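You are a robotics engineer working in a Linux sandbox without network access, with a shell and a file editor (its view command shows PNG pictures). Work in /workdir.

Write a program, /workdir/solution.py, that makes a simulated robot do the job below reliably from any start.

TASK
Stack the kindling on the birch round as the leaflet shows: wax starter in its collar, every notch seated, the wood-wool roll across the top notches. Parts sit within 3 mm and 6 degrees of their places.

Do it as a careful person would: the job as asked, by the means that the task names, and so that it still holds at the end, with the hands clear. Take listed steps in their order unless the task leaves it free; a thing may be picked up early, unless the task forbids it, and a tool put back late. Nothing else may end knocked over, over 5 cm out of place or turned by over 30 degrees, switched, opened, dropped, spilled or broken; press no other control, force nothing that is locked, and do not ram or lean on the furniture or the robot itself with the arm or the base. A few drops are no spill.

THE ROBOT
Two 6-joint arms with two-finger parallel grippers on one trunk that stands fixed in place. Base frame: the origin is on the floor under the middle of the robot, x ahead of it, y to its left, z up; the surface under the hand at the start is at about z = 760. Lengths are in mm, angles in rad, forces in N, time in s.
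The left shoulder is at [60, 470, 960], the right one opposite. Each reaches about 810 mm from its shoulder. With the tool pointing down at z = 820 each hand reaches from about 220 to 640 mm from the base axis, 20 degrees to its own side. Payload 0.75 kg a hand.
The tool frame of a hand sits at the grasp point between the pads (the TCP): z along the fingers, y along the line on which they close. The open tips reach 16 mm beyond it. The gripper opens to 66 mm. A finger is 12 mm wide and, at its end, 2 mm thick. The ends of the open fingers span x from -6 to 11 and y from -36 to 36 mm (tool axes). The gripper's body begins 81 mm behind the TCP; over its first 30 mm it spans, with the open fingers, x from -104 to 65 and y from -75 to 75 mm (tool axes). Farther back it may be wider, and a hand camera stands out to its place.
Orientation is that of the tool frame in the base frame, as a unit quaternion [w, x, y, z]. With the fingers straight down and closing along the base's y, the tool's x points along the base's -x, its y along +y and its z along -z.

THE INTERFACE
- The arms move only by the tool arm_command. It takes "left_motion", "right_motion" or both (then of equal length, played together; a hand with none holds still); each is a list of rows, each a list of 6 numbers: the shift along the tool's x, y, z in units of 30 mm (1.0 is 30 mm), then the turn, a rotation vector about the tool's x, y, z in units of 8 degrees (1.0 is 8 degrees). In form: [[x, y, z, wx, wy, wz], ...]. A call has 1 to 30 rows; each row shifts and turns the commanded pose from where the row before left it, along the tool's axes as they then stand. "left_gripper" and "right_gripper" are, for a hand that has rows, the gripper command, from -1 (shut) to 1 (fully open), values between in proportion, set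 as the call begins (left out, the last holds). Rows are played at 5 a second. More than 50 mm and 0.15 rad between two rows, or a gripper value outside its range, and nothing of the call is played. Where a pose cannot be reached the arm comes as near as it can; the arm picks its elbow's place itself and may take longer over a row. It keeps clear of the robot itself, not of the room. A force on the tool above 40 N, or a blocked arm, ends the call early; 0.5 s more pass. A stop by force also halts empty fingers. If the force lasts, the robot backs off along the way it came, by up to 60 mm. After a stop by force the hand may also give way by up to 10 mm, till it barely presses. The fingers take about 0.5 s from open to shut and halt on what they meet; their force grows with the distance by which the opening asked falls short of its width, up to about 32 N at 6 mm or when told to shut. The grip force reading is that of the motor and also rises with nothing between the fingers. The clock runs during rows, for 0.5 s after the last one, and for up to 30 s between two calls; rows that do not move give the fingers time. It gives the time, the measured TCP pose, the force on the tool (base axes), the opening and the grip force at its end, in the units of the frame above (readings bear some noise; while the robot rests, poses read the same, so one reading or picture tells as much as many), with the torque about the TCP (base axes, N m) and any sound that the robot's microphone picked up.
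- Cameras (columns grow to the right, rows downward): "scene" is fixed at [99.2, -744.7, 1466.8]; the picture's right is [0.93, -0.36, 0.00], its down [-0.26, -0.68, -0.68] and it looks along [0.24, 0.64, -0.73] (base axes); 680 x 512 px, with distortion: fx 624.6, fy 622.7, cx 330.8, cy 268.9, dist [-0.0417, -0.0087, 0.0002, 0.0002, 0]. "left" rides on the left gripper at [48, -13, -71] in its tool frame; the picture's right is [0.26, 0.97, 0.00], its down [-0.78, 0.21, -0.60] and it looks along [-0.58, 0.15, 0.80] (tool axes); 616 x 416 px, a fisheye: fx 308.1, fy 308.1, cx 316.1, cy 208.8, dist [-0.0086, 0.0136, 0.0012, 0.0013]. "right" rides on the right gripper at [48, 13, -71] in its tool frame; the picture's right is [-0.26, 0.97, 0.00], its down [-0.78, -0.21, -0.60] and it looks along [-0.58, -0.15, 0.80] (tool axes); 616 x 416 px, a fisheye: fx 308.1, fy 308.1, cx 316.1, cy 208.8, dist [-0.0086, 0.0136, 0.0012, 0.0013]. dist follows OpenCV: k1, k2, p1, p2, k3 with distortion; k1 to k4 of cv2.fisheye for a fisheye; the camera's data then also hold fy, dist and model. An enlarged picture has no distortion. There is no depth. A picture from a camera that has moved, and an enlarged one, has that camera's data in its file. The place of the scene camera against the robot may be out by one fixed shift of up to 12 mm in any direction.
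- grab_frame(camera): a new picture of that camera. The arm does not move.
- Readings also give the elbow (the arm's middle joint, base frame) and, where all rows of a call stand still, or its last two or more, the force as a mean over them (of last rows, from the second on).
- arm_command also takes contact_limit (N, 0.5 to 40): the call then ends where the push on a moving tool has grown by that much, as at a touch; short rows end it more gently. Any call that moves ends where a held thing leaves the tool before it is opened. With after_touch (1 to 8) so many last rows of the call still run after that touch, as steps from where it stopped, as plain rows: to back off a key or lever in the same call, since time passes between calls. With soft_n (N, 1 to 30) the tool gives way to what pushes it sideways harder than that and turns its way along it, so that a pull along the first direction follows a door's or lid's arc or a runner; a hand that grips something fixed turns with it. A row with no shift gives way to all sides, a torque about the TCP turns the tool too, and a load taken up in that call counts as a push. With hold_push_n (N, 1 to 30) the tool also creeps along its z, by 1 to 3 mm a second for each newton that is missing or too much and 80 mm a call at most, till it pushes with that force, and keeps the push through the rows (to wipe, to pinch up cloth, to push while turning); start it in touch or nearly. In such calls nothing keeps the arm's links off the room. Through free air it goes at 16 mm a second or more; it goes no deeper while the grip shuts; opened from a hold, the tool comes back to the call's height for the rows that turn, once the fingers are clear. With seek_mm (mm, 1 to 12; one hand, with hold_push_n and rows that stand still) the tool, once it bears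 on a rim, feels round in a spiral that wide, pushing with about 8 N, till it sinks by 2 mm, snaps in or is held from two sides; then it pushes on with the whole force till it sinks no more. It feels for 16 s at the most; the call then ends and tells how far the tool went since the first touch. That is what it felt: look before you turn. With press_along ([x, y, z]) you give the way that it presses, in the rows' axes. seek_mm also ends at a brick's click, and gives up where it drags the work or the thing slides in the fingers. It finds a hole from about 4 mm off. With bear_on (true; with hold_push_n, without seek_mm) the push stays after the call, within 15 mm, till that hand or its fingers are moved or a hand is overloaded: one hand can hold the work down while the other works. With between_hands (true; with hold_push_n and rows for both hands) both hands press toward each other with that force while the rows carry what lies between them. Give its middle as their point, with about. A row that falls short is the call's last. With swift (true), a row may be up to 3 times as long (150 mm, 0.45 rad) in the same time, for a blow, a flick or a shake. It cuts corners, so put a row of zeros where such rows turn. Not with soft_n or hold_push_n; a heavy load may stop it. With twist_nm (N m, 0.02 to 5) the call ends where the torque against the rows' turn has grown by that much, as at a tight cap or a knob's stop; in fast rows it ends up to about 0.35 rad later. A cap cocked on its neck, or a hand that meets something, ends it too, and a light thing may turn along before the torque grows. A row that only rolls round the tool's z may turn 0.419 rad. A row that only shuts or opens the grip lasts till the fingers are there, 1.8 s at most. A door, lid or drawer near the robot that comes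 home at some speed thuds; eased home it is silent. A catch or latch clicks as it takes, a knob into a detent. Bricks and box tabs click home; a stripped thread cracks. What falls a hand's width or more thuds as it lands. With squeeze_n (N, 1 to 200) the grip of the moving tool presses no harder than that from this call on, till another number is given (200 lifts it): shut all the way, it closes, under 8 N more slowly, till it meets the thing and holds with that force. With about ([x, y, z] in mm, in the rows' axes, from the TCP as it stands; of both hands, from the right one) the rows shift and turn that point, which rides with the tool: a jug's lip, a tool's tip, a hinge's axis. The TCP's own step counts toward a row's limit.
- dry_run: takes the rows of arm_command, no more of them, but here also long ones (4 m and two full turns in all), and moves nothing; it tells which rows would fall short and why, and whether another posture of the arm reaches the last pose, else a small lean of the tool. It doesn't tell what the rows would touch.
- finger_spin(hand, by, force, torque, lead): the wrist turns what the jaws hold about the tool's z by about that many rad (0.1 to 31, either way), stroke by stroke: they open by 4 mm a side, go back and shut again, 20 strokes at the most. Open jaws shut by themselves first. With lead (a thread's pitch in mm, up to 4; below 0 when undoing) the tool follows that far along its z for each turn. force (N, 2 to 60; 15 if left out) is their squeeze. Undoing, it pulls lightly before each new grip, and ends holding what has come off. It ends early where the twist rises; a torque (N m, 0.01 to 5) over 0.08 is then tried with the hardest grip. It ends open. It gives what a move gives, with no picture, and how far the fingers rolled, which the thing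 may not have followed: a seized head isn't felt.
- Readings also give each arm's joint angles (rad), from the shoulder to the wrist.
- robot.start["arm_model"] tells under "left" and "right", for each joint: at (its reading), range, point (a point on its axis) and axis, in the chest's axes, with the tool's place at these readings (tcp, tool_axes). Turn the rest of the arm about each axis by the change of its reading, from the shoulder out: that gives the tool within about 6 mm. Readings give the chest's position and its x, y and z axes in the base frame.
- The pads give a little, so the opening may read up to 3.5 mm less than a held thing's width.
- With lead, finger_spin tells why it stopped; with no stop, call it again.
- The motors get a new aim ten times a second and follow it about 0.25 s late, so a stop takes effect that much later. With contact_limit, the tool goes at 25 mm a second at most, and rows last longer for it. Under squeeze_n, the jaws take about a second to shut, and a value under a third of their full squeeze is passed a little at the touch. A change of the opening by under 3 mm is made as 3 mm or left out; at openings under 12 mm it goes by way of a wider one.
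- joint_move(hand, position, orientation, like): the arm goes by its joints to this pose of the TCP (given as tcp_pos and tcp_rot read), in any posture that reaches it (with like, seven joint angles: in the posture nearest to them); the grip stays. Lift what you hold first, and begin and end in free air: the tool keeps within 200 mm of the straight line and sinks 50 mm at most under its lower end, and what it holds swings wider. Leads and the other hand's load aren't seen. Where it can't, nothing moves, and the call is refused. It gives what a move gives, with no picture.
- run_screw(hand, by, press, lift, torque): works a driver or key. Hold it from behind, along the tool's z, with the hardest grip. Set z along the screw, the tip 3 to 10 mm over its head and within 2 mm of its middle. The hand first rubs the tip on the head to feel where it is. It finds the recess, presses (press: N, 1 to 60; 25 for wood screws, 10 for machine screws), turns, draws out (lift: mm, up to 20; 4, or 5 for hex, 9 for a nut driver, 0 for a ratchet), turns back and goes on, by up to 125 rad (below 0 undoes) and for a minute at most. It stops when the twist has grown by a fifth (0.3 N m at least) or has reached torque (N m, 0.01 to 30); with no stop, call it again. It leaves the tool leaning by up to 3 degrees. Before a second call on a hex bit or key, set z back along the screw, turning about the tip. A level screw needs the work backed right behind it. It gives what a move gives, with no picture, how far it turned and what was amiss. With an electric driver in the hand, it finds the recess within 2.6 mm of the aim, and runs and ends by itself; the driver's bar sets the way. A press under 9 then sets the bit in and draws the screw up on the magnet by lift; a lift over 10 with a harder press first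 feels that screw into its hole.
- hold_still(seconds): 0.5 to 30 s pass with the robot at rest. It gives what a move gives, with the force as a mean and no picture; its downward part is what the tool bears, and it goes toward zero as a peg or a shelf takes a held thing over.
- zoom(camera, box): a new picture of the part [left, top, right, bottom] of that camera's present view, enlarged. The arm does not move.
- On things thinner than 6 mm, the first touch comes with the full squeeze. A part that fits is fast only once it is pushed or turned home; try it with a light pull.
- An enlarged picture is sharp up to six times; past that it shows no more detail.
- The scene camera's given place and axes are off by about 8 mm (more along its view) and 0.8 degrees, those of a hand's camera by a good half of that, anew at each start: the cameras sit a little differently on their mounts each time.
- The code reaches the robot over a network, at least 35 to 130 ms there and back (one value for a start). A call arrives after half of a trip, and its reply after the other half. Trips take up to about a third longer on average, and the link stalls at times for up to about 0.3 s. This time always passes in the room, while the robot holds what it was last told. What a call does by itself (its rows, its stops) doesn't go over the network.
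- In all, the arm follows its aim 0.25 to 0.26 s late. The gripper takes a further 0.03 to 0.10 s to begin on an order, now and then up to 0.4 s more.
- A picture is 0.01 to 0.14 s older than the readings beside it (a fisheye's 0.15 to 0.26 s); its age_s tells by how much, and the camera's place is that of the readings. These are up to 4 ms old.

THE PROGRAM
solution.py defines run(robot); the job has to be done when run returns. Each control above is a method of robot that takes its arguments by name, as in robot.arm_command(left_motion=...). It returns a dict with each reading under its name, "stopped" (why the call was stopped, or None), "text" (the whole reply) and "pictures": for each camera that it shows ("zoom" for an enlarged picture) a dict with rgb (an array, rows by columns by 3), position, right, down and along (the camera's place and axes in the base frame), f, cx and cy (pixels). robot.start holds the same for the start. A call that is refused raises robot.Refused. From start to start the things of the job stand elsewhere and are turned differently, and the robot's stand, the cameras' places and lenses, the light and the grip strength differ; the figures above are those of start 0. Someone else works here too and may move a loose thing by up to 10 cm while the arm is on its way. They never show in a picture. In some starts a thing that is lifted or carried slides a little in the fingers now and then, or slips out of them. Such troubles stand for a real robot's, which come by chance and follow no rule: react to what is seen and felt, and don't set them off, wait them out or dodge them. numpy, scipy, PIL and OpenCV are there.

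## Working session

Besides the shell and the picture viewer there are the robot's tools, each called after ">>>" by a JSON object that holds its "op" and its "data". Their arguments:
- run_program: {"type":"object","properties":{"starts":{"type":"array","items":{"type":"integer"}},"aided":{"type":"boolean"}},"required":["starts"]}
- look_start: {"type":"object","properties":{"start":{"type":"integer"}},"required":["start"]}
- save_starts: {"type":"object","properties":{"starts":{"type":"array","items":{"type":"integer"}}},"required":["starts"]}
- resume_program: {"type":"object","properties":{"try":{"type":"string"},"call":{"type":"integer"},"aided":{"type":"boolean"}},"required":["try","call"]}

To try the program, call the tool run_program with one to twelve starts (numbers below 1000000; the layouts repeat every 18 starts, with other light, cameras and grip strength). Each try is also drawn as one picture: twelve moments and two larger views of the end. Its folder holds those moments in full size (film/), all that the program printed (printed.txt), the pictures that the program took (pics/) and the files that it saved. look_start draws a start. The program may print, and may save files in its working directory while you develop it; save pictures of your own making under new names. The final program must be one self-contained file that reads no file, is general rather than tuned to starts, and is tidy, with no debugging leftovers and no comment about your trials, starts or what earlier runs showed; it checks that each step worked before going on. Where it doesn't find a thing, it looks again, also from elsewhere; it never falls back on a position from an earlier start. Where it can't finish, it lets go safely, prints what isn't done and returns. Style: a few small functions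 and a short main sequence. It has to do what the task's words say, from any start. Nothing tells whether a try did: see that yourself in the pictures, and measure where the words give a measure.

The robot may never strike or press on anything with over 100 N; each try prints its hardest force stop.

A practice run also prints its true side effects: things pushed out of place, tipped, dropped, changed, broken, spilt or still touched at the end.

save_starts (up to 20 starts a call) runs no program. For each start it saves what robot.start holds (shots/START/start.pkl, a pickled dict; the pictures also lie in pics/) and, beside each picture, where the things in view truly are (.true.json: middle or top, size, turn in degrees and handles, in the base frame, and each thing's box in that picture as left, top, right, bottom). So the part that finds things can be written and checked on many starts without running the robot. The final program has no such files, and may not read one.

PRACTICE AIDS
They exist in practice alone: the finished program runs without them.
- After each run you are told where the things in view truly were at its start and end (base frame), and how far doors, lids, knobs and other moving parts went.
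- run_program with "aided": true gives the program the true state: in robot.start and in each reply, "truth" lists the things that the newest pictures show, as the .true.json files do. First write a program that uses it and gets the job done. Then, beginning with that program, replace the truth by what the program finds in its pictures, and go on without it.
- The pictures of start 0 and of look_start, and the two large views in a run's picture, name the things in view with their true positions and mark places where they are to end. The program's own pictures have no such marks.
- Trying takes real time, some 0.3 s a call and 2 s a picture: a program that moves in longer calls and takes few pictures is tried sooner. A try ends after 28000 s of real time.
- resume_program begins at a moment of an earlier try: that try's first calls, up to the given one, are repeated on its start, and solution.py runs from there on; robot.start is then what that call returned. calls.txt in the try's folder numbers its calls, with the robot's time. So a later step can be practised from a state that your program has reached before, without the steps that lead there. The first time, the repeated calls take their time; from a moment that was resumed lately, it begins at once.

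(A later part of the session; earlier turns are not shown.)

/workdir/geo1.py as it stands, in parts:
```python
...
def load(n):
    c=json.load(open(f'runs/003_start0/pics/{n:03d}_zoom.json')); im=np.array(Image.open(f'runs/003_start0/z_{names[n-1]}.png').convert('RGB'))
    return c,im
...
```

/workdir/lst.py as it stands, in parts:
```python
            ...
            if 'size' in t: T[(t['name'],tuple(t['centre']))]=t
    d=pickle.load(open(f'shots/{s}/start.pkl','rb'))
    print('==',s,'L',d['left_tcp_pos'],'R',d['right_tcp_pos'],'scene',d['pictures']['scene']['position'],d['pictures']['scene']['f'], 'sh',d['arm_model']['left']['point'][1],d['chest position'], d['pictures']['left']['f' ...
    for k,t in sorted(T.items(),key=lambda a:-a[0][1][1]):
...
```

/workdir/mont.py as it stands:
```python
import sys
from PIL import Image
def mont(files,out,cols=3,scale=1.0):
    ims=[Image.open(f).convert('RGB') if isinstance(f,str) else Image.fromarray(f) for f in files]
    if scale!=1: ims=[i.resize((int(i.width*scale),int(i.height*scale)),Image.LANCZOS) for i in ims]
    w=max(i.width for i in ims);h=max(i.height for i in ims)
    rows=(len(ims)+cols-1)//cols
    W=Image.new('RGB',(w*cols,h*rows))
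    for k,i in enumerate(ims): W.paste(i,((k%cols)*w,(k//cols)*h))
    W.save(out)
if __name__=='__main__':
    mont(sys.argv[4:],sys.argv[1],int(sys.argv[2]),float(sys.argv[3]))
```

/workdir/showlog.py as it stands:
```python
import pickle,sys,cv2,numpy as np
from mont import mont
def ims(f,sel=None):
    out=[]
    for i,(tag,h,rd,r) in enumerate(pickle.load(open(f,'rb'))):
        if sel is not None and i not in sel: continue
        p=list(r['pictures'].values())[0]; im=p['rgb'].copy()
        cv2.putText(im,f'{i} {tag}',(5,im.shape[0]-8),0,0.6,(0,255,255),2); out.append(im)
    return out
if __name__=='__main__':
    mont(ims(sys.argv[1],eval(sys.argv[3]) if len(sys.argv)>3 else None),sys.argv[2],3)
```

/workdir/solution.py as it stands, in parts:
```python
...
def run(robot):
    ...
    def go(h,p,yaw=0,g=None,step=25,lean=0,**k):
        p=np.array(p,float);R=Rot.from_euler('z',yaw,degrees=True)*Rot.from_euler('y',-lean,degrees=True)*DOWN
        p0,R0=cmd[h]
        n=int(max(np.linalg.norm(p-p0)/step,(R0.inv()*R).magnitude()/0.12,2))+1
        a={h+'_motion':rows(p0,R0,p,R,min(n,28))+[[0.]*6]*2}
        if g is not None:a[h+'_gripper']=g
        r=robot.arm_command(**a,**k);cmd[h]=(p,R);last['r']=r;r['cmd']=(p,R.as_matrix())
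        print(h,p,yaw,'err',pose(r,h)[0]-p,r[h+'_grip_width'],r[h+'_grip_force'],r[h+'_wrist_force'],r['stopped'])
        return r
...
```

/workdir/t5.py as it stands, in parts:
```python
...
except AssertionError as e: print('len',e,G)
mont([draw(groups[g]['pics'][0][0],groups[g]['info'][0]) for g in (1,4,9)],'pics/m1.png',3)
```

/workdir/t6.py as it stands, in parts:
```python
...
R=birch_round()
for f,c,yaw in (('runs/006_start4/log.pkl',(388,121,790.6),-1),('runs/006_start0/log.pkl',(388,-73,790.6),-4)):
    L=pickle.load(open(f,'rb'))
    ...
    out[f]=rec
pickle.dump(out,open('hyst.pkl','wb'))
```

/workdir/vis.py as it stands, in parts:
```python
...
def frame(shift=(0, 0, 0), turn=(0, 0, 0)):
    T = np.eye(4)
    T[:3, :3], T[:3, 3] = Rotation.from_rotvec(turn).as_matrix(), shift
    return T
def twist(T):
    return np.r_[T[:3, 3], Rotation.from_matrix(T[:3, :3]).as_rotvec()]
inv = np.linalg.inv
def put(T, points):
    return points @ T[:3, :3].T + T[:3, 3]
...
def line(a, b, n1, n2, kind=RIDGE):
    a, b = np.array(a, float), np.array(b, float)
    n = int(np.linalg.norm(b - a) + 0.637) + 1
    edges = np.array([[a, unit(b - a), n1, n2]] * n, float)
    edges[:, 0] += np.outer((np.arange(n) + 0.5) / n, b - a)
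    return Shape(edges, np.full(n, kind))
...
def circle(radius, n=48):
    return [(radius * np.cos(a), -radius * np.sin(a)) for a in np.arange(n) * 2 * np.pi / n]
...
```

```bash
cd /workdir && cat > plot.py <<'E'
import numpy as np,cv2
def plot(series,lim,title='',w=560,h=300):
    im=np.full((h,w,3),255,np.uint8);cols=[(0,0,255),(255,120,0),(0,0,0),(0,160,0),(200,0,200)]
    Y=lambda v:int(h-(v-lim[0])/(lim[1]-lim[0])*h)
    for g in np.linspace(lim[0],lim[1],11): cv2.line(im,(0,Y(g)),(w,Y(g)),(225,225,225));cv2.putText(im,'%g'%round(g,3),(0,Y(g)),0,.35,(0,0,0))
    for s,c in zip(series,cols):
        p=np.array([(25+i*(w-30)/len(s),Y(v)) for i,v in enumerate(s)],np.int32);cv2.polylines(im,[p],False,c,1,cv2.LINE_AA)
        for q in p: cv2.circle(im,tuple(int(v) for v in q),2,c,-1)
    cv2.putText(im,title,(40,14),0,.5,(0,0,0));return im
E
cat > t7.py <<'E'
from cal2 import *
from plot import plot
np.set_printoptions(precision=1,suppress=True,linewidth=200,floatmode='fixed')
out=pickle.load(open('hyst.pkl','rb'));ims=[]
for f,s in (('runs/006_start4/log.pkl',4),('runs/006_start0/log.pkl',0)):
    st=pickle.load(open(f'shots/{s}/start.pkl','rb'));rec=out[f];h=rec[0]['h'];m=st['arm_model'][h]
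    chest=np.eye(4);chest[:3,:3]=np.array(st['chest axes']).T;chest[:3,3]=st['chest position']
    def fk(q):
        T=chest.copy();cols=[]
        for at,p,ax,a in zip(m['at'],np.array(m['point']),np.array(m['axis']),q):
            cols.append((put(T,p),T[:3,:3]@ax))
            T=T@frame(p)@frame(turn=ax*(a-at))@frame(-p)
        E=np.eye(4);E[:3,:3]=np.array(m['tool_axes']).T;E[:3,3]=m['tcp'];T=T@E
        return T,np.array([np.r_[np.cross(a,T[:3,3]-p),a] for p,a in cols]).T
    Q=[];QC=[]
    for r in rec:
        T,Jc=fk(r['q']);Jc=np.delete(Jc,2,1)
        e=np.r_[r['cmd'][:3,3]-r['read'][:3,3],twist(r['cmd']@inv(r['read']))[3:]]
        dq=np.linalg.solve(Jc,e);Q.append(np.delete(r['q'],2));QC.append(Q[-1]+dq)
        if r['i'] in (0,40,70,77,78):print(r['i'],T[:3,3]-r['read'][:3,3],np.degrees(twist(T@inv(r['read']))[3:]))
    Q=np.array(Q)*1e3;QC=np.array(QC)*1e3
    for k in range(6): ims.append(plot([QC[:59,k]-QC[3,k],Q[:59,k]-QC[3,k],Q[:59,k]-QC[:59,k]],(-40,40),f's{s} joint {k} blue cmd, orange actual, black diff (mrad)'))
mont(ims,'pics/m1.png',3)
E
python t7.py
```

```text
0 [-0.3  0.1 -0.3] [ 0.1 -0.1 -0.0]
40 [0.0 0.0 0.4] [-0.0  0.0  0.1]
70 [-0.1 -0.5  0.2] [-0.1 -0.0 -0.0]
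77 [-0.3  0.3  0.0] [ 0.1  0.1 -0.1]
78 [-0.6 -0.2 -0.4] [ 0.0  0.0 -0.1]
0 [ 0.4 -0.0 -0.4] [-0.0 -0.1  0.0]
40 [ 0.3 -0.2 -0.1] [ 0.0 -0.0  0.0]
70 [-0.3  0.1 -0.8] [-0.1  0.2 -0.0]
77 [ 0.3 -0.3  0.1] [ 0.0 -0.1  0.1]
78 [ 0.0  0.3 -0.0] [ 0.0 -0.0  0.2]
```

View /workdir/pics/m1.png

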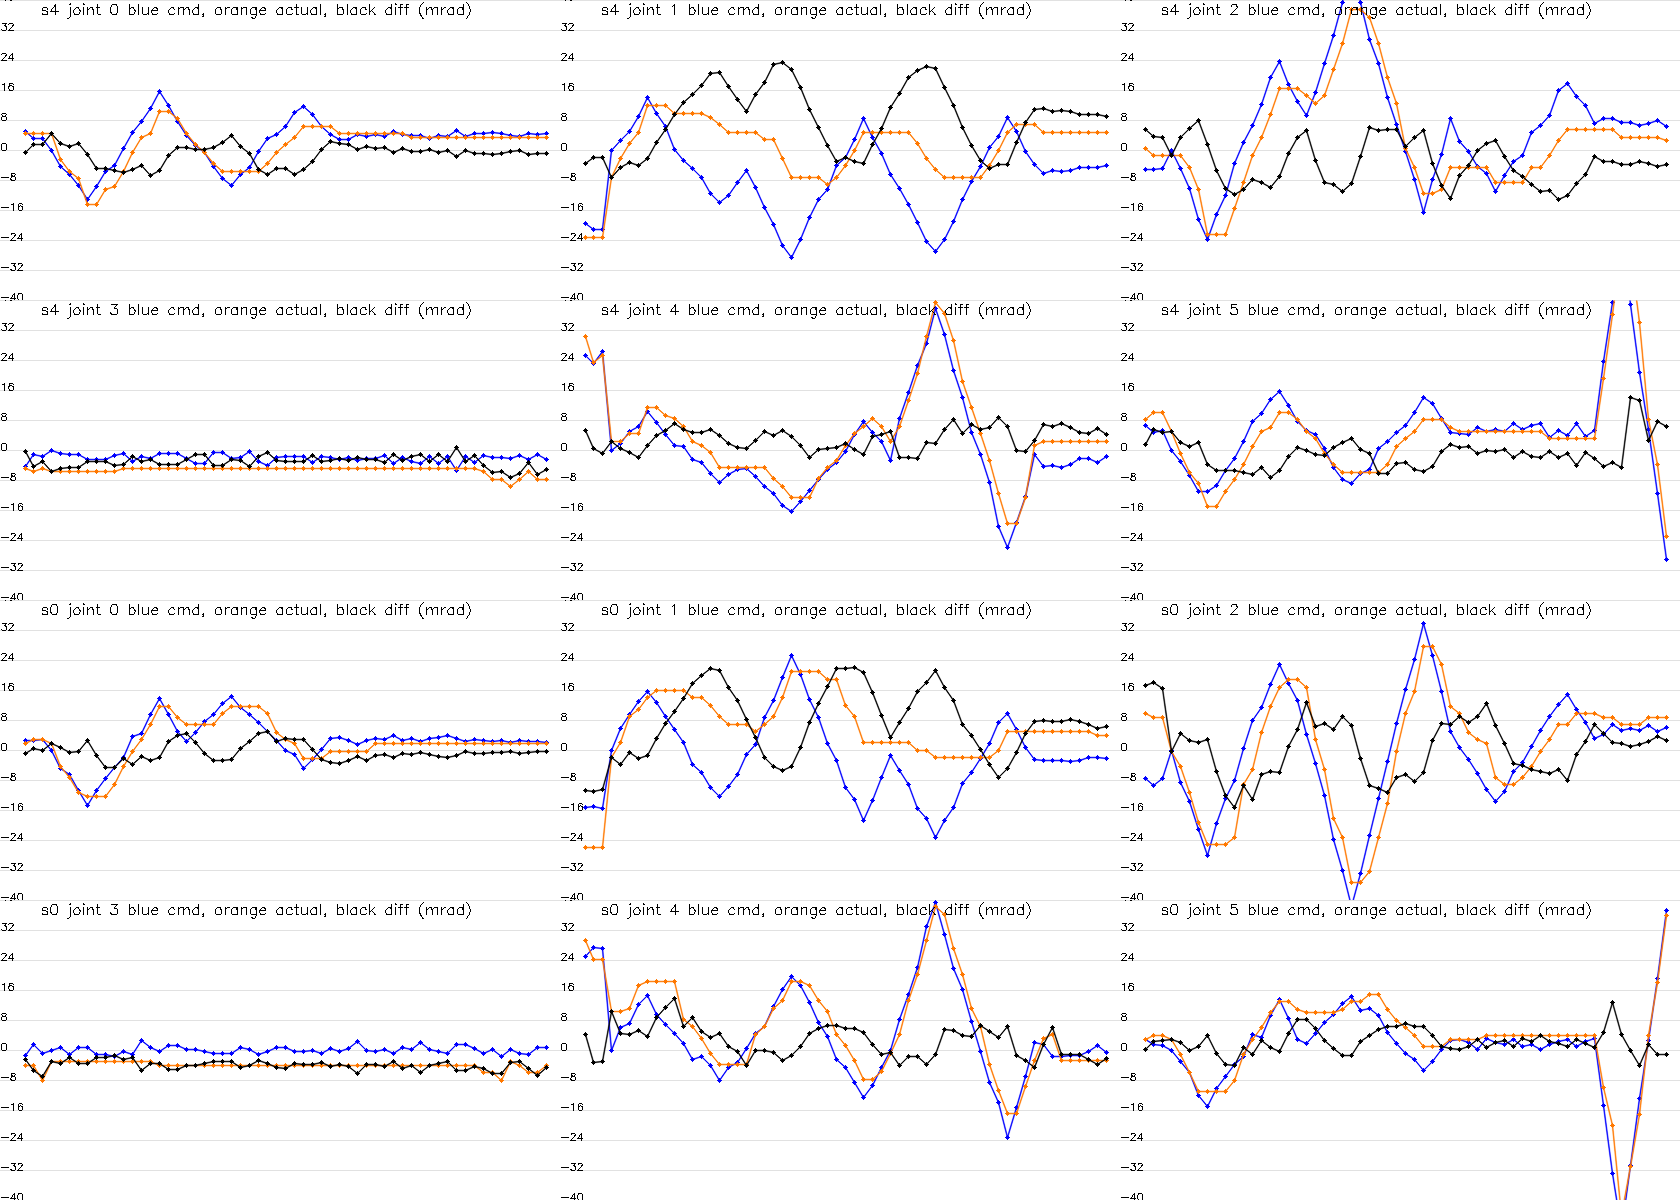

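```bash
cd /workdir && python showlog.py runs/006_start4/log.pkl pics/m1.png "[2,80,104,106,108,110]" && python - <<'E'
import pickle,numpy as np
L=pickle.load(open('runs/006_start4/log.pkl','rb'))
for i in (0,1,2,79,80,108):
    p=L[i][3]['pictures']['zoom'];print(i,{k:(np.round(v,3).tolist() if k!='rgb' else v.shape) for k,v in p.items() if k!='model'})
print(L[0][3]['text']); print(L[0][2]['text'])
E
```

```text
0 {'position': [279.4, 109.9, 951.5], 'right': [-0.258, 0.966, 0.009], 'down': [0.777, 0.202, 0.596], 'along': [0.574, 0.161, -0.803], 'f': 305.9, 'cx': 325.1, 'cy': 309.6, 'age_s': 0.192, 'rgb': (616, 616, 3)}
1 {'position': [279.4, 109.9, 951.5], 'right': [-0.258, 0.966, 0.009], 'down': [0.777, 0.202, 0.596], 'along': [0.574, 0.161, -0.803], 'f': 529.7, 'cx': 298.3, 'cy': 372.7, 'age_s': 0.185, 'rgb': (616, 616, 3)}
2 {'position': [279.4, 109.9, 951.5], 'right': [-0.258, 0.966, 0.009], 'down': [0.777, 0.202, 0.596], 'along': [0.574, 0.161, -0.803], 'f': 143.6, 'cx': 307.8, 'cy': 307.8, 'age_s': 0.178, 'rgb': (616, 616, 3)}
79 {'position': [270.1, 501.1, 931.0], 'right': [-0.253, 0.968, -0.008], 'down': [0.777, 0.208, 0.594], 'along': [0.576, 0.144, -0.805], 'f': 305.9, 'cx': 325.1, 'cy': 309.6, 'age_s': 0.18, 'rgb': (616, 616, 3)}
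80 {'position': [270.1, 501.1, 931.0], 'right': [-0.253, 0.968, -0.008], 'down': [0.777, 0.208, 0.594], 'along': [0.576, 0.144, -0.805], 'f': 596.4, 'cx': 324.3, 'cy': 510.6, 'age_s': 0.197, 'rgb': (616, 616, 3)}
108 {'position': [335.1, -329.2, 927.8], 'right': [-0.965, 0.262, 0.015], 'down': [0.218, 0.771, 0.598], 'along': [0.145, 0.58, -0.801], 'f': 667.4, 'cx': 325.5, 'cy': 498.1, 'age_s': 0.187, 'rgb': (616, 616, 3)}
0.99 times; it has an f, cx and cy of its own
time: 6.3
left_tcp_pos: [326.7, 123.3, 880.1]
left_tcp_rot: [-0.002, -0.001, 1.0, 0.003]
left_wrist_force: [-3.1, 5.2, 1.7]
left_mean force: [-3.88, 4.63, 0.39]
left_wrist_torque: [0.07, 0.13, 0.02]
left_grip_width: 65.9
left_grip_force: 0.1
left_joint angles: [0.916, 0.396, 0.0, 1.639, -0.002, 1.115, 0.918]
left_elbow: [164.2, 335.0, 1213.9]
right_tcp_pos: [301.0, -329.0, 948.5]
right_tcp_rot: [-0.004, 0.001, 1.0, 0.004]
right_wrist_force: [4.5, 3.7, 0.9]
right_mean force: [5.08, 3.0, 0.43]
right_wrist_torque: [-0.09, 0.12, 0.01]
right_grip_width: 65.9
right_grip_force: 0.0
right_joint angles: [0.52, -0.182, 0.0, 2.157, 0.014, 1.171, 0.517]
right_elbow: [64.2, -468.0, 1265.9]
left joints allow a turn about the tool's z of: [3.84, -2.094]
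chest position: [-0.2, -0.0, 960.0]
chest axes: [[1.0, 0.0, 0.0], [0.0, 1.0, 0.0], [0.0, 0.0, 1.0]]
```

View /workdir/pics/m1.png

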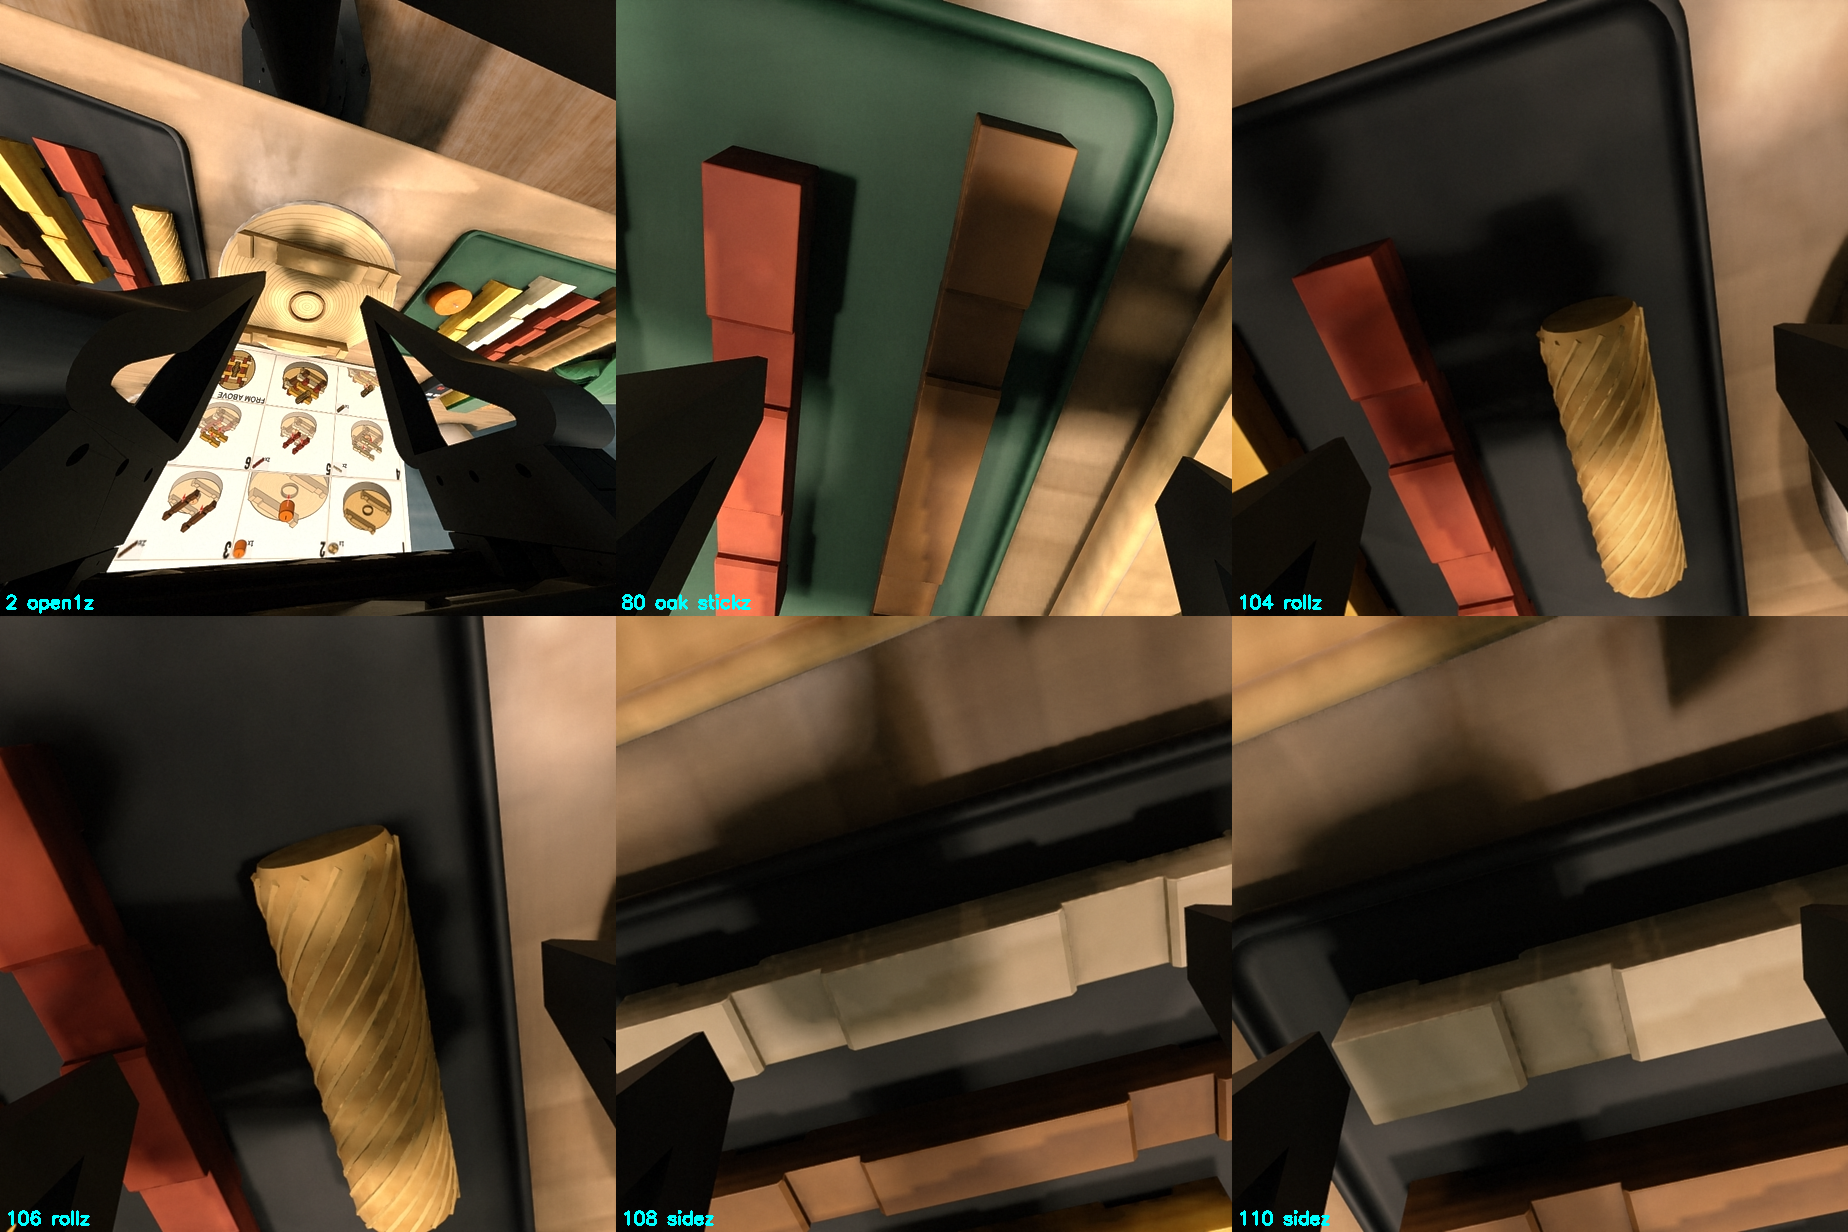

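```bash
mkdir -p /workdir/src && cd /workdir/src && cat > p1_shapes.py <<'E'
"""Stack the kindling on the birch round as the leaflet shows.

Things are found by fitting their edges in the hand cameras' pictures. The arm nearer the
round builds; what it cannot reach, the other arm lays ready on the robot's flat deck.
Lengths are in mm, angles in rad, and a pose is a 4 x 4 matrix.
"""
import itertools
from dataclasses import dataclass

import cv2
import numpy as np
from numpy.linalg import inv, norm
from scipy.spatial import ConvexHull, cKDTree
from scipy.spatial.transform import Rotation


# ---------------------------------------------------------------- poses

def frame(shift=(0, 0, 0), turn=(0, 0, 0)):
    pose = np.eye(4)
    pose[:3, :3], pose[:3, 3] = Rotation.from_rotvec(turn).as_matrix(), shift
    return pose


def flat(place=(0, 0, 0), yaw=0.0):
    return frame(place, (0, 0, yaw))


def yaw_of(pose):
    return np.arctan2(pose[1, 0], pose[0, 0])


def twist(pose):
    return np.r_[pose[:3, 3], Rotation.from_matrix(pose[:3, :3]).as_rotvec()]


def gap(start, end):
    """The shift and turn, in base axes, that lead from one pose to another."""
    return np.r_[end[:3, 3] - start[:3, 3], twist(end @ inv(start))[3:]]


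def moved(pose, shift=(0, 0, 0), turn=(0, 0, 0)):
    """The pose shifted along the base axes and turned about its own origin."""
    result = frame(turn=turn) @ pose
    result[:3, 3] = pose[:3, 3] + shift
    return result


def put(pose, points):
    return points @ pose[:3, :3].T + pose[:3, 3]


def unit(vectors):
    return vectors / np.maximum(norm(vectors, axis=-1, keepdims=True), 1e-9)


def spread(shift, degrees, pivot=np.eye(4)):
    """Covariance of a pose that may be off by so much along and about the pivot's axes."""
    deviation = np.r_[np.broadcast_to(shift, 3), np.radians(np.broadcast_to(degrees, 3))]
    carry = np.kron(np.eye(2), pivot[:3, :3])
    carry[:3, 3:] = np.cross(pivot[:3, 3], pivot[:3, :3].T).T
    return carry @ np.diag(deviation ** 2) @ carry.T


# ---------------------------------------------------------------- shapes

RIDGE, CREASE, SMOOTH = range(3)


class Shape:
    """Edge samples (point, tangent, two face normals) and the convex solids that hide them."""

    def __init__(self, edges=np.zeros((0, 4, 3)), sorts=np.zeros(0, int), solids=()):
        self.edges, self.sorts, self.solids = edges, sorts, list(solids)

    def __add__(self, other):
        return Shape(np.r_[self.edges, other.edges], np.r_[self.sorts, other.sorts],
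                     self.solids + other.solids)

    def at(self, pose):
        edges, back = self.edges @ pose[:3, :3].T, inv(pose)
        edges[:, 0] += pose[:3, 3]
        return Shape(edges, self.sorts, [planes @ back for planes in self.solids])


def line(start, end, normals, sort=RIDGE):
    run = np.subtract(end, start)
    count = int(norm(run)) + 1
    edges = np.array([[start, unit(run), *normals]] * count, float)
    edges[:, 0] += np.outer((np.arange(count) + 0.5) / count, run)
    return Shape(edges, np.full(count, sort))


def solid(corners):
    return Shape(solids=[np.unique(ConvexHull(list(corners)).equations.round(4), axis=0)])


def prism(profile, half, smooth=False):
    """The edges of a clockwise (x, z) profile, drawn out to both sides along y."""
    corners, side = np.array([(x, 0, z) for x, z in profile], float), np.array([0, 1.0, 0])
    following = np.roll(corners, -1, 0)
    normals, shape = unit(np.cross(following - corners, side)), Shape()
    for a, b, normal, before in zip(corners, following, normals, np.roll(normals, 1, 0)):
        sort = SMOOTH if smooth else RIDGE if np.cross(before, normal)[1] > 0 else CREASE
        shape += line(a - half * side, a + half * side, (before, normal), sort)
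        for end in (side, -side):
            shape += line(a + half * end, b + half * end, (normal, end))
    return shape


def cylinder(radius, half):
    """A cylinder along y."""
    angles = np.linspace(0, 2 * np.pi, 48, endpoint=False)
    profile = radius * np.c_[np.cos(angles), -np.sin(angles)]
    core = solid((x, y, z) for x, z in 0.97 * profile[::3] for y in (0.3 - half, half - 0.3))
    return prism(profile, half, smooth=True) + core


def ring(radius, height, facing, sort=RIDGE):
    angles = np.linspace(0, 2 * np.pi, int(6 * radius), endpoint=False)
    out = np.c_[np.cos(angles), np.sin(angles), 0 * angles]
    up = np.tile([0, 0, 1.0], (len(out), 1))
    edges = np.stack([radius * out + height * up, np.cross(up, out), up, facing * out], 1)
    return Shape(edges, np.full(len(out), sort))


def stick(half, above, below, foot=11):
    """A stick along x, 20 wide and 22 high, with chamfered notches at the given places."""
    notch = [(-12.3, 11), (-10.8, 9.5), (-10.8, 7), (10.8, 7), (10.8, 9.5), (12.3, 11)]
    top, bottom = ([(-half, end)] + [(x + u, z) for x in places for u, z in notch] + [(half, end)]
                   for places, end in ((above, 11), (below, foot)))
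    shape = prism(top + [(-x, -z) for x, z in bottom], 10)
    shape += solid(itertools.product((0.3 - half, half - 0.3), (-9.7, 9.7), (-6.1, 6.1)))
    for sign, face in ((1, top), (-1, bottom)):
        for (a, z), (b, _) in zip(face[::6], face[1::6]):
            shape += solid(itertools.product((a + 0.3, b - 0.3), (-9.7, 9.7), (0, sign * (z - 0.3))))
    return shape


def birch_round():
    """The round's top with its collar, and the two rails along y."""
    shape = ring(111, 0, 1) + ring(24.5, 5, 1) + ring(21, 5, -1)
    shape += ring(24.5, 0, 1, CREASE) + ring(21, 0, -1, CREASE)
    for x in (-65, 65):
        shape += stick(80, (-56, 56), (), foot=6.4).at(flat((x, 0, 6.4), np.pi / 2))
    return shape


def finger_edges(width):
    """The fingers' outline as the hand camera sees it, in the tool frame."""
    corners = ((17.6, 21.9, -29), (8.4, 1.8, 16), (8.4, 0, 16), (-1.6, 0, 16), (-17.5, 4.5, -29))
    shape = Shape()
    for sign in (-1, 1):
        points = [(x, sign * (width / 2 + out), z) for x, out, z in corners]
        for a, b in zip(points, points[1:]):
            shape += line(a, b, ((0, 0, -1), (0, 0, 1)))
    return shape


def finger_solids(width):
    tip = [(x, out, 17) for x in (-2.3, 9.2) for out in (-0.5, 2.5)]
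    root = [(x, out, -55) for x in (-28, 25) for out in (5, 36)]
    knuckle = list(itertools.product((-30, 26), (6, 45), (-42, -75)))
    return sum((solid((x, sign * (width / 2 + out), z) for x, out, z in corners)
                for sign in (-1, 1) for corners in (tip + root, knuckle)), Shape())
E
cat > p2_vision.py <<'E'


# ---------------------------------------------------------------- seeing

BINS = 12


def edge_distances(image):
    """For each of BINS edge directions, every pixel's distance to the nearest such edge."""
    tone = np.log(image + 20)
    gx, gy = cv2.Sobel(tone, -1, 1, 0) / 8, cv2.Sobel(tone, -1, 0, 1) / 8
    channel = np.argmax(gx * gx + gy * gy, 2)[..., None]
    gx, gy = (np.take_along_axis(g, channel, 2)[..., 0] for g in (gx, gy))
    edge = cv2.Canny((gx * 2e4).astype(np.int16), (gy * 2e4).astype(np.int16), 300, 600, L2gradient=True)
    way = np.arctan2(gy, gx) * BINS / np.pi
    near = [(edge > 0) & (abs((way - k + BINS / 2) % BINS - BINS / 2) < 1) for k in range(BINS)]
    return np.array([cv2.distanceTransform(np.uint8(~mask), cv2.DIST_L2, 3) for mask in near])


def bin_of(along):
    return np.round(np.arctan2(along[:, 0], -along[:, 1]) * BINS / np.pi).astype(int) % BINS


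class View:
    """An undistorted picture, the camera's pose, and what is known to block the sight."""

    def __init__(self, picture, camera, hidden=Shape()):
        self.image = cv2.GaussianBlur(picture['rgb'].astype(np.float32), (0, 0), 0.7)
        self.f, self.centre = picture['f'], np.array([picture['cx'], picture['cy']])
        self.size = np.array(self.image.shape[1::-1])
        self.camera, self.hidden = camera, hidden
        self.distances = edge_distances(self.image)

    def project(self, points):
        return self.f * points[..., :2] / np.maximum(points[..., 2:], 1) + self.centre

    def sample(self, pixels):
        grid = pixels.reshape(len(pixels), -1, 2).astype(np.float32)
        colours = cv2.remap(self.image, grid, None, cv2.INTER_LINEAR, borderMode=cv2.BORDER_REPLICATE)
        return colours.reshape(*pixels.shape[:-1], 3)


def blocked(points, solids):
    """Which points, given in the camera's frame, lie behind one of the solids."""
    behind = np.zeros(len(points), bool)
    for planes in solids:
        rate = points @ planes[:, :3].T
        reach = -planes[:, 3] / np.where(abs(rate) < 1e-9, 1e-9, rate)
        behind |= np.where(rate < 0, reach, 0).max(1) < np.where(rate < 0, 1, reach).min(1).clip(max=1)
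    return behind


def facing(shape):
    """Which edge samples, given in the camera's frame, show, and which are part of the contour."""
    fronts = ((shape.edges[:, 2:] * shape.edges[:, :1]).sum(2) < 0).sum(1)
    return np.choose(shape.sorts, [fronts > 0, fronts == 2, fronts == 1]), fronts == 1


def outline(view, shape, pose):
    """Evenly spread points on the visible edges, with their direction in the picture."""
    seen = shape.at(pose)
    points, (shows, contour) = seen.edges[:, 0], facing(seen)
    pixels = view.project(points)
    step = view.project(points + seen.edges[:, 1]) - pixels
    length = norm(step, axis=1)
    inside = (points[:, 2] > 20) & (pixels > 6).all(1) & (pixels < view.size - 7).all(1)
    keep = np.flatnonzero(shows & inside & (length > 0.25))
    keep = keep[np.diff(np.cumsum(length[keep]) // 5, prepend=-1) > 0]
    keep = keep[~blocked(points[keep], seen.solids + view.hidden.at(inv(view.camera)).solids)]
    pixels, along, contour = pixels[keep], unit(step[keep]), contour[keep]
    a, b = cKDTree(pixels).query_pairs(4, output_type='ndarray').T
    apart = abs(((pixels[b] - pixels[a]) * along[a, ::-1] * (-1, 1)).sum(1))
    merge = (abs((along[a] * along[b]).sum(1)) > 0.95) & (apart > 0.4) & (apart < 2.5)
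    clear = contour | ~np.isin(np.arange(len(keep)), np.r_[a[merge], b[merge]])
    return shape.edges[keep[clear], 0], along[clear]


def sensitivity(view, points, along, pose):
    """How far each edge point moves across its edge, in pixels, as the pose changes."""
    seen, across = put(pose, points), along[:, ::-1] * (-1, 1)
    pull = np.c_[across, -(across * seen[:, :2]).sum(1) / seen[:, 2]] * view.f / seen[:, 2:] @ pose[:3, :3]
    return np.c_[pull, np.cross(points, pull)]


def rough_fit(view, points, along, guess, cov):
    """Annealed random search for the pose near the guess whose edges lie closest to the picture's."""
    rng = np.random.default_rng(0)
    some = rng.permutation(len(points))[:220]
    points, along, root = points[some], along[some], np.linalg.cholesky(cov)

    def rating(trials, blur):
        steps = trials @ root.T
        turns = guess[:3, :3] @ Rotation.from_rotvec(steps[:, 3:]).as_matrix()
        seen = points @ turns.transpose(0, 2, 1) + put(guess, steps[:, :3])[:, None]
        u, v = np.clip(view.project(seen) + 0.5, 0, view.size - 1).astype(int).transpose(2, 0, 1)
        closeness = 1 / (1 + (view.distances[bin_of(along), v, u] / blur) ** 2)
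        return closeness.mean(1) - 0.002 * (trials ** 2).sum(1)

    slopes = sensitivity(view, points, along, guess) @ root
    stiffness, axes = np.linalg.eigh(slopes.T @ slopes / len(slopes))
    trials = 1.2 * rng.normal(size=(4800, 6))
    for blur, count in ((5, 120), (4, 100), (3, 60), (2.5, 40), (2, 25), (1.5, 12)):
        best = trials[np.argsort(-rating(trials, blur))[:count]]
        jitter = rng.normal(size=(1200, 6)) / np.sqrt(stiffness / (0.45 * blur) ** 2 + 4) @ axes.T
        trials = np.r_[best, best[np.arange(1200) % count] + jitter]
    return guess @ frame(*np.split(root @ trials[np.argmax(rating(trials, 1.5))], 2))


def edge_offsets(view, pixels, along, reach):
    """How far across each expected edge the picture's edge lies, and how strong it is."""
    steps, across = np.arange(-6, 6.1, 0.5), along[:, ::-1] * (-1, 1)
    grid = (pixels[:, None, None] + steps[:, None, None] * across[:, None, None]
            + np.linspace(-3, 3, 5)[:, None] * along[:, None, None])
    strip = view.sample(grid).mean(2)
    slope = norm(strip[:, 2:] - strip[:, :-2], axis=2)
    a, b, c = slope[:, :-2], slope[:, 1:-1], slope[:, 2:]
    offset = steps[2:-2] + 0.25 * (a - c) / np.minimum(a - 2 * b + c, -1e-6)
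    strength = np.where((b >= a) & (b > c), b / (norm(strip[:, 2:-2], axis=2) + 30), 0)
    best = np.arange(len(b)), np.argmax(strength / (strength + 0.08) * np.exp(-0.5 * (offset / reach) ** 2), 1)
    return offset[best].clip(-6, 6), strength[best]


def fit(view, shape, guess, cov):
    """The shape's pose near the guess, and the share of its edges that bear it out.

    The share is that of the worst-held degree of freedom, so that a stick does not pass
    on its long edges alone.
    """
    guess, prior = inv(view.camera) @ guess, inv(cov)
    pose = guess
    for stage in (None, (2.5, 2, 1.5), (1.2, 1, 1)):
        points, along = outline(view, shape, pose)
        if len(points) < 20:
            return view.camera @ guess, 0.0
        if stage is None:
            pose = rough_fit(view, points, along, guess, cov)
            continue
        for reach in stage:
            offset, strength = edge_offsets(view, view.project(put(pose, points)), along, reach)
            slopes, step = sensitivity(view, points, along, pose), np.zeros(6)
            for _ in range(3):
                weight = 0.5 / (1 + (0.02 / (strength + 1e-6)) ** 2) / (1 + (2 * (offset - slopes @ step) / reach) ** 2)
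                step = np.linalg.solve(slopes.T * weight @ slopes + prior,
                                       slopes.T @ (weight * offset) - prior @ twist(inv(guess) @ pose))
            pose = pose @ frame(step[:3], step[3:])
    hit = (strength > 0.012) & (abs(offset - slopes @ step) < 0.9)
    shares = np.linalg.eigvals(np.linalg.solve(slopes.T @ slopes + prior, slopes.T * hit @ slopes + prior))
    DEBUG_FIT(view, pose, points, hit, shares)
    return view.camera @ pose, min(hit.mean(), 1.5 * shares.real.min())
E
cat > p3_arm.py <<'E'


# ---------------------------------------------------------------- the arms

DOWN = frame(turn=(0, np.pi, 0))
NEAR, FAR = [50, 0, 566, 416], [100, 0, 516, 416]          # zoom boxes
WRIST, STRETCH = 200, 592                                  # wrist to TCP; shoulder to wrist at most
CARE = np.array([1, 1, 0.5, 45, 45, 70])                   # what an error of the pose counts, in mm


class Mishap(Exception):
    """A step did not work out."""


def rows_along(poses):
    """Rows for arm_command that lead straight from pose to pose, never turning by way of the back."""
    path = [poses[0]]
    for pair in zip(poses, poses[1:]):
        a, b = (np.r_[p[:3, 3], Rotation.from_matrix((p @ DOWN)[:3, :3]).as_euler('ZYX')] for p in pair)
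        count = int(max(norm(b[:3] - a[:3]) / 30, norm(b[3:] - a[3:]) / 0.13)) + 1
        for share in np.linspace(0, 1, count + 1)[1:]:
            between = a + share * (b - a)
            path.append(frame(between[:3], Rotation.from_euler('ZYX', between[3:]).as_rotvec()) @ DOWN)
    units = np.repeat([30, np.radians(8)], 3)
    return [(twist(inv(a) @ b) / units).tolist() for a, b in zip(path, path[1:])]


class Arm:
    """One arm with its camera. Joint friction is met by leading each joint by a learnt amount."""

    def __init__(self, robot, side):
        self.robot, self.side, self.model = robot, side, robot.start['arm_model'][side]
        self.chest = np.array(robot.start['chest position'])
        self.shoulder = self.chest + self.model['point'][1]
        self.level, self.tilt_doubt = np.zeros(3), 3.0      # how the hand truly leans against its readings
        self.leads = np.zeros((2, 6))                       # per joint: going down, going up
        self.mount = None
        self.note(robot.start)
        self.aim = self.reading

    def note(self, reply):
        turn = Rotation.from_quat(np.roll(reply[self.side + '_tcp_rot'], -1)).as_rotvec()
        self.reading = frame(reply[self.side + '_tcp_pos'], turn)
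        self.joints, self.width = reply[self.side + '_joint angles'], reply[self.side + '_grip_width']

    @property
    def pose(self):
        return moved(self.reading, turn=self.level)

    def jacobian(self):
        link, columns = frame(self.chest), []
        for angle, at, point, axis in zip(self.joints, self.model['at'], np.array(self.model['point']),
                                          np.array(self.model['axis'])):
            if axis.any():
                way = link[:3, :3] @ axis
                columns.append(np.r_[np.cross(way, self.reading[:3, 3] - put(link, point)), way])
                link = link @ frame(point, axis * (angle - at)) @ frame(-point)
        return np.array(columns).T

    def heading(self, place):
        return np.arctan2(place[1] - self.shoulder[1], place[0] - self.shoulder[0])

    def overreach(self, pose):
        """How far the pose lies beyond the arm's reach, on the level."""
        x, y, z = put(pose, np.array([0, 0, -WRIST])) - self.shoulder
        return np.hypot(x, y) - np.sqrt(STRETCH ** 2 - z ** 2)

    def within_reach(self, pose):
        outward = unit((pose[:3, 3] - self.shoulder) * (1, 1, 0))
        return moved(pose, -max(self.overreach(pose), 0) * outward)

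    def command(self, aims, **options):
        rows = rows_along([self.aim, *aims]) + [[0.0] * 6]
        for first in range(0, len(rows), 30):
            reply = self.robot.arm_command(**{self.side + '_motion': rows[first:first + 30]}, **options)
            self.note(reply)
            DEBUG_MOVE(self, reply)
            if reply['stopped']:
                self.aim = self.reading
                raise Mishap(f"the {self.side} arm was stopped: {reply['stopped']}")
        self.aim = aims[-1]

    def grip(self, width, squeeze=200):
        setting = float(np.clip(width / 33 - 1, -1, 1))
        self.command([self.aim] * 5, squeeze_n=squeeze, **{self.side + '_gripper': setting})

    def steer(self, goal, via=(), free=True):
        """One move to the goal. Only in free air does the outcome teach about the friction."""
        goal, *via = (moved(pose, turn=-self.level) for pose in (goal, *via))
        last = via[-1] if via else self.reading
        slopes = self.jacobian()
        wanted = joint_steps(slopes, gap(last, goal))
        if not via and norm(gap(last, goal) * CARE) < 15:
            goal = moved(last, *np.split(slopes @ wanted, 2))
        rising = (wanted > 0).astype(int)
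        lead = np.where(wanted == 0, self.leads.mean(0), self.leads[rising, range(6)])
        before = self.reading
        self.command([moved(pose, *np.split(slopes @ lead, 2)) for pose in (before, *via, goal)])
        if free:
            done, lead = np.linalg.solve(self.jacobian(), np.c_[gap(before, self.reading), gap(self.reading, self.aim)]).T
            if via or norm(gap(last, goal) * CARE) > 100:
                wanted = np.where(abs(done) > 0.02, done, 0) * (not via)
            stuck = done * np.sign(wanted) < 0.3 * abs(wanted)
            for joint in np.flatnonzero(wanted):
                self.leads[int(wanted[joint] > 0), joint] = lead[joint] + 0.001 * stuck[joint] * np.sign(wanted[joint])

    def settle(self, goal, tolerance, tries=8):
        for _ in range(tries):
            if norm(gap(self.pose, goal) * CARE) < tolerance:
                return
            self.steer(goal)

    def travel(self, goal, height):
        """Up, across at no less than the given height, and down to the goal."""
        ends = [self.within_reach(moved(pose, (0, 0, max(height - pose[2, 3], 0)))) for pose in (self.pose, goal)]
        self.steer(self.within_reach(goal), via=ends)

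    def look(self, box=NEAR):
        picture = self.robot.zoom(camera=self.side, box=box)['pictures']['zoom']
        if self.mount is None:
            self.mount = self.find_mount(picture)
        DEBUG_LOOK(self, picture)
        return View(picture, self.pose @ self.mount, finger_solids(self.width).at(self.pose))

    def find_mount(self, picture):
        """Where the camera truly sits on the hand, from the fingers in its picture."""
        axes = Rotation.from_matrix(np.array([picture[key] for key in ('right', 'down', 'along')]).T)
        told = inv(self.reading) @ frame(picture['position'], axes.as_rotvec())
        hand, share = fit(View(picture, told), finger_edges(self.width), np.eye(4), spread(4, 0.5, frame(told[:3, 3])))
        if share < 0.6:
            raise Mishap(f'the {self.side} camera does not make out its fingers')
        return inv(hand) @ told


def joint_steps(slopes, error):
    """Joint turns that undo the error; a joint whose jerkiness would do more harm than good stays put."""
    slopes, error = slopes * CARE[:, None], error * CARE
    jerk = (0.001 * norm(slopes, axis=0)) ** 2
    choices = np.array(list(itertools.product((0, 1), repeat=6)))
    steps = np.linalg.pinv(slopes * choices[:, None]) @ error * choices
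    return steps[np.argmin(((steps @ slopes.T - error) ** 2).sum(1) + choices @ jerk)]
E
cat > probe1.py <<'E'

import pickle,time
np.set_printoptions(precision=2,suppress=True,linewidth=200)
LOG=[];MOVES=[]
def DEBUG_FIT(*a):pass
def DEBUG_MOVE(arm,r): MOVES.append(dict(side=arm.side,read=arm.reading,F=r[arm.side+'_wrist_force'],t=r['time']))
def DEBUG_LOOK(arm,p): LOG.append(dict(side=arm.side,pic={**p,'rgb':cv2.imencode('.png',p['rgb'])[1]},read=arm.reading,mount=arm.mount,width=arm.width))
def run(robot):
    arms=[Arm(robot,s) for s in ('left','right')];t0=time.time()
    T=robot.start['truth'];rd=np.array([t for t in T if 'round' in t['name']][0]['centre'])
    for a,s in zip(arms,(1,-1)): a.travel(flat((330,s*480,1000))@DOWN,1000)
    for a,s in zip(arms,(1,-1)):
        for x,y in ((330,480),(330,280),(330,80),(430,80),(430,280),(430,480)):
            a.travel(flat((x,s*y,1000))@DOWN,1000);a.look(FAR)
        print(a.side,a.mount[:3,3])
    print('survey',time.time()-t0)
    a=arms[int(rd[1]<0)];rng=np.random.default_rng(0)
    if not TEST: pickle.dump(LOG,open('log.pkl','wb'));return
    for k in range(8):
        g=flat((rd[0]+rng.uniform(-50,50),rd[1]+rng.uniform(-50,50),880),(k%2)*(-np.pi/2 if rd[1]>0 else np.pi/2))@DOWN
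        a.travel(g,900);out=[]
        for g2 in (moved(g,(0,0,-25)),moved(g,(rng.normal()*1.5,rng.normal()*1.5,-25),(0,0,rng.normal()*.01)),None):
            if g2 is None: g2=moved(gl,(0,0,-8))
            gl=g2;es=[]
            for i in range(7):
                a.steer(g2);e=gap(g2,a.pose);es.append(norm(e*CARE))
                if es[-1]<.5:break
            out.append(' '.join('%.1f'%x for x in es))
        print(' | '.join(out))
    print(a.leads*1e3,time.time()-t0,len(MOVES))
    pickle.dump(LOG,open('log.pkl','wb'))
TEST=1
E
cat p1_shapes.py p2_vision.py p3_arm.py probe1.py > ../solution.py && cd .. && python -c "import solution"
```

```text
(no output)
```

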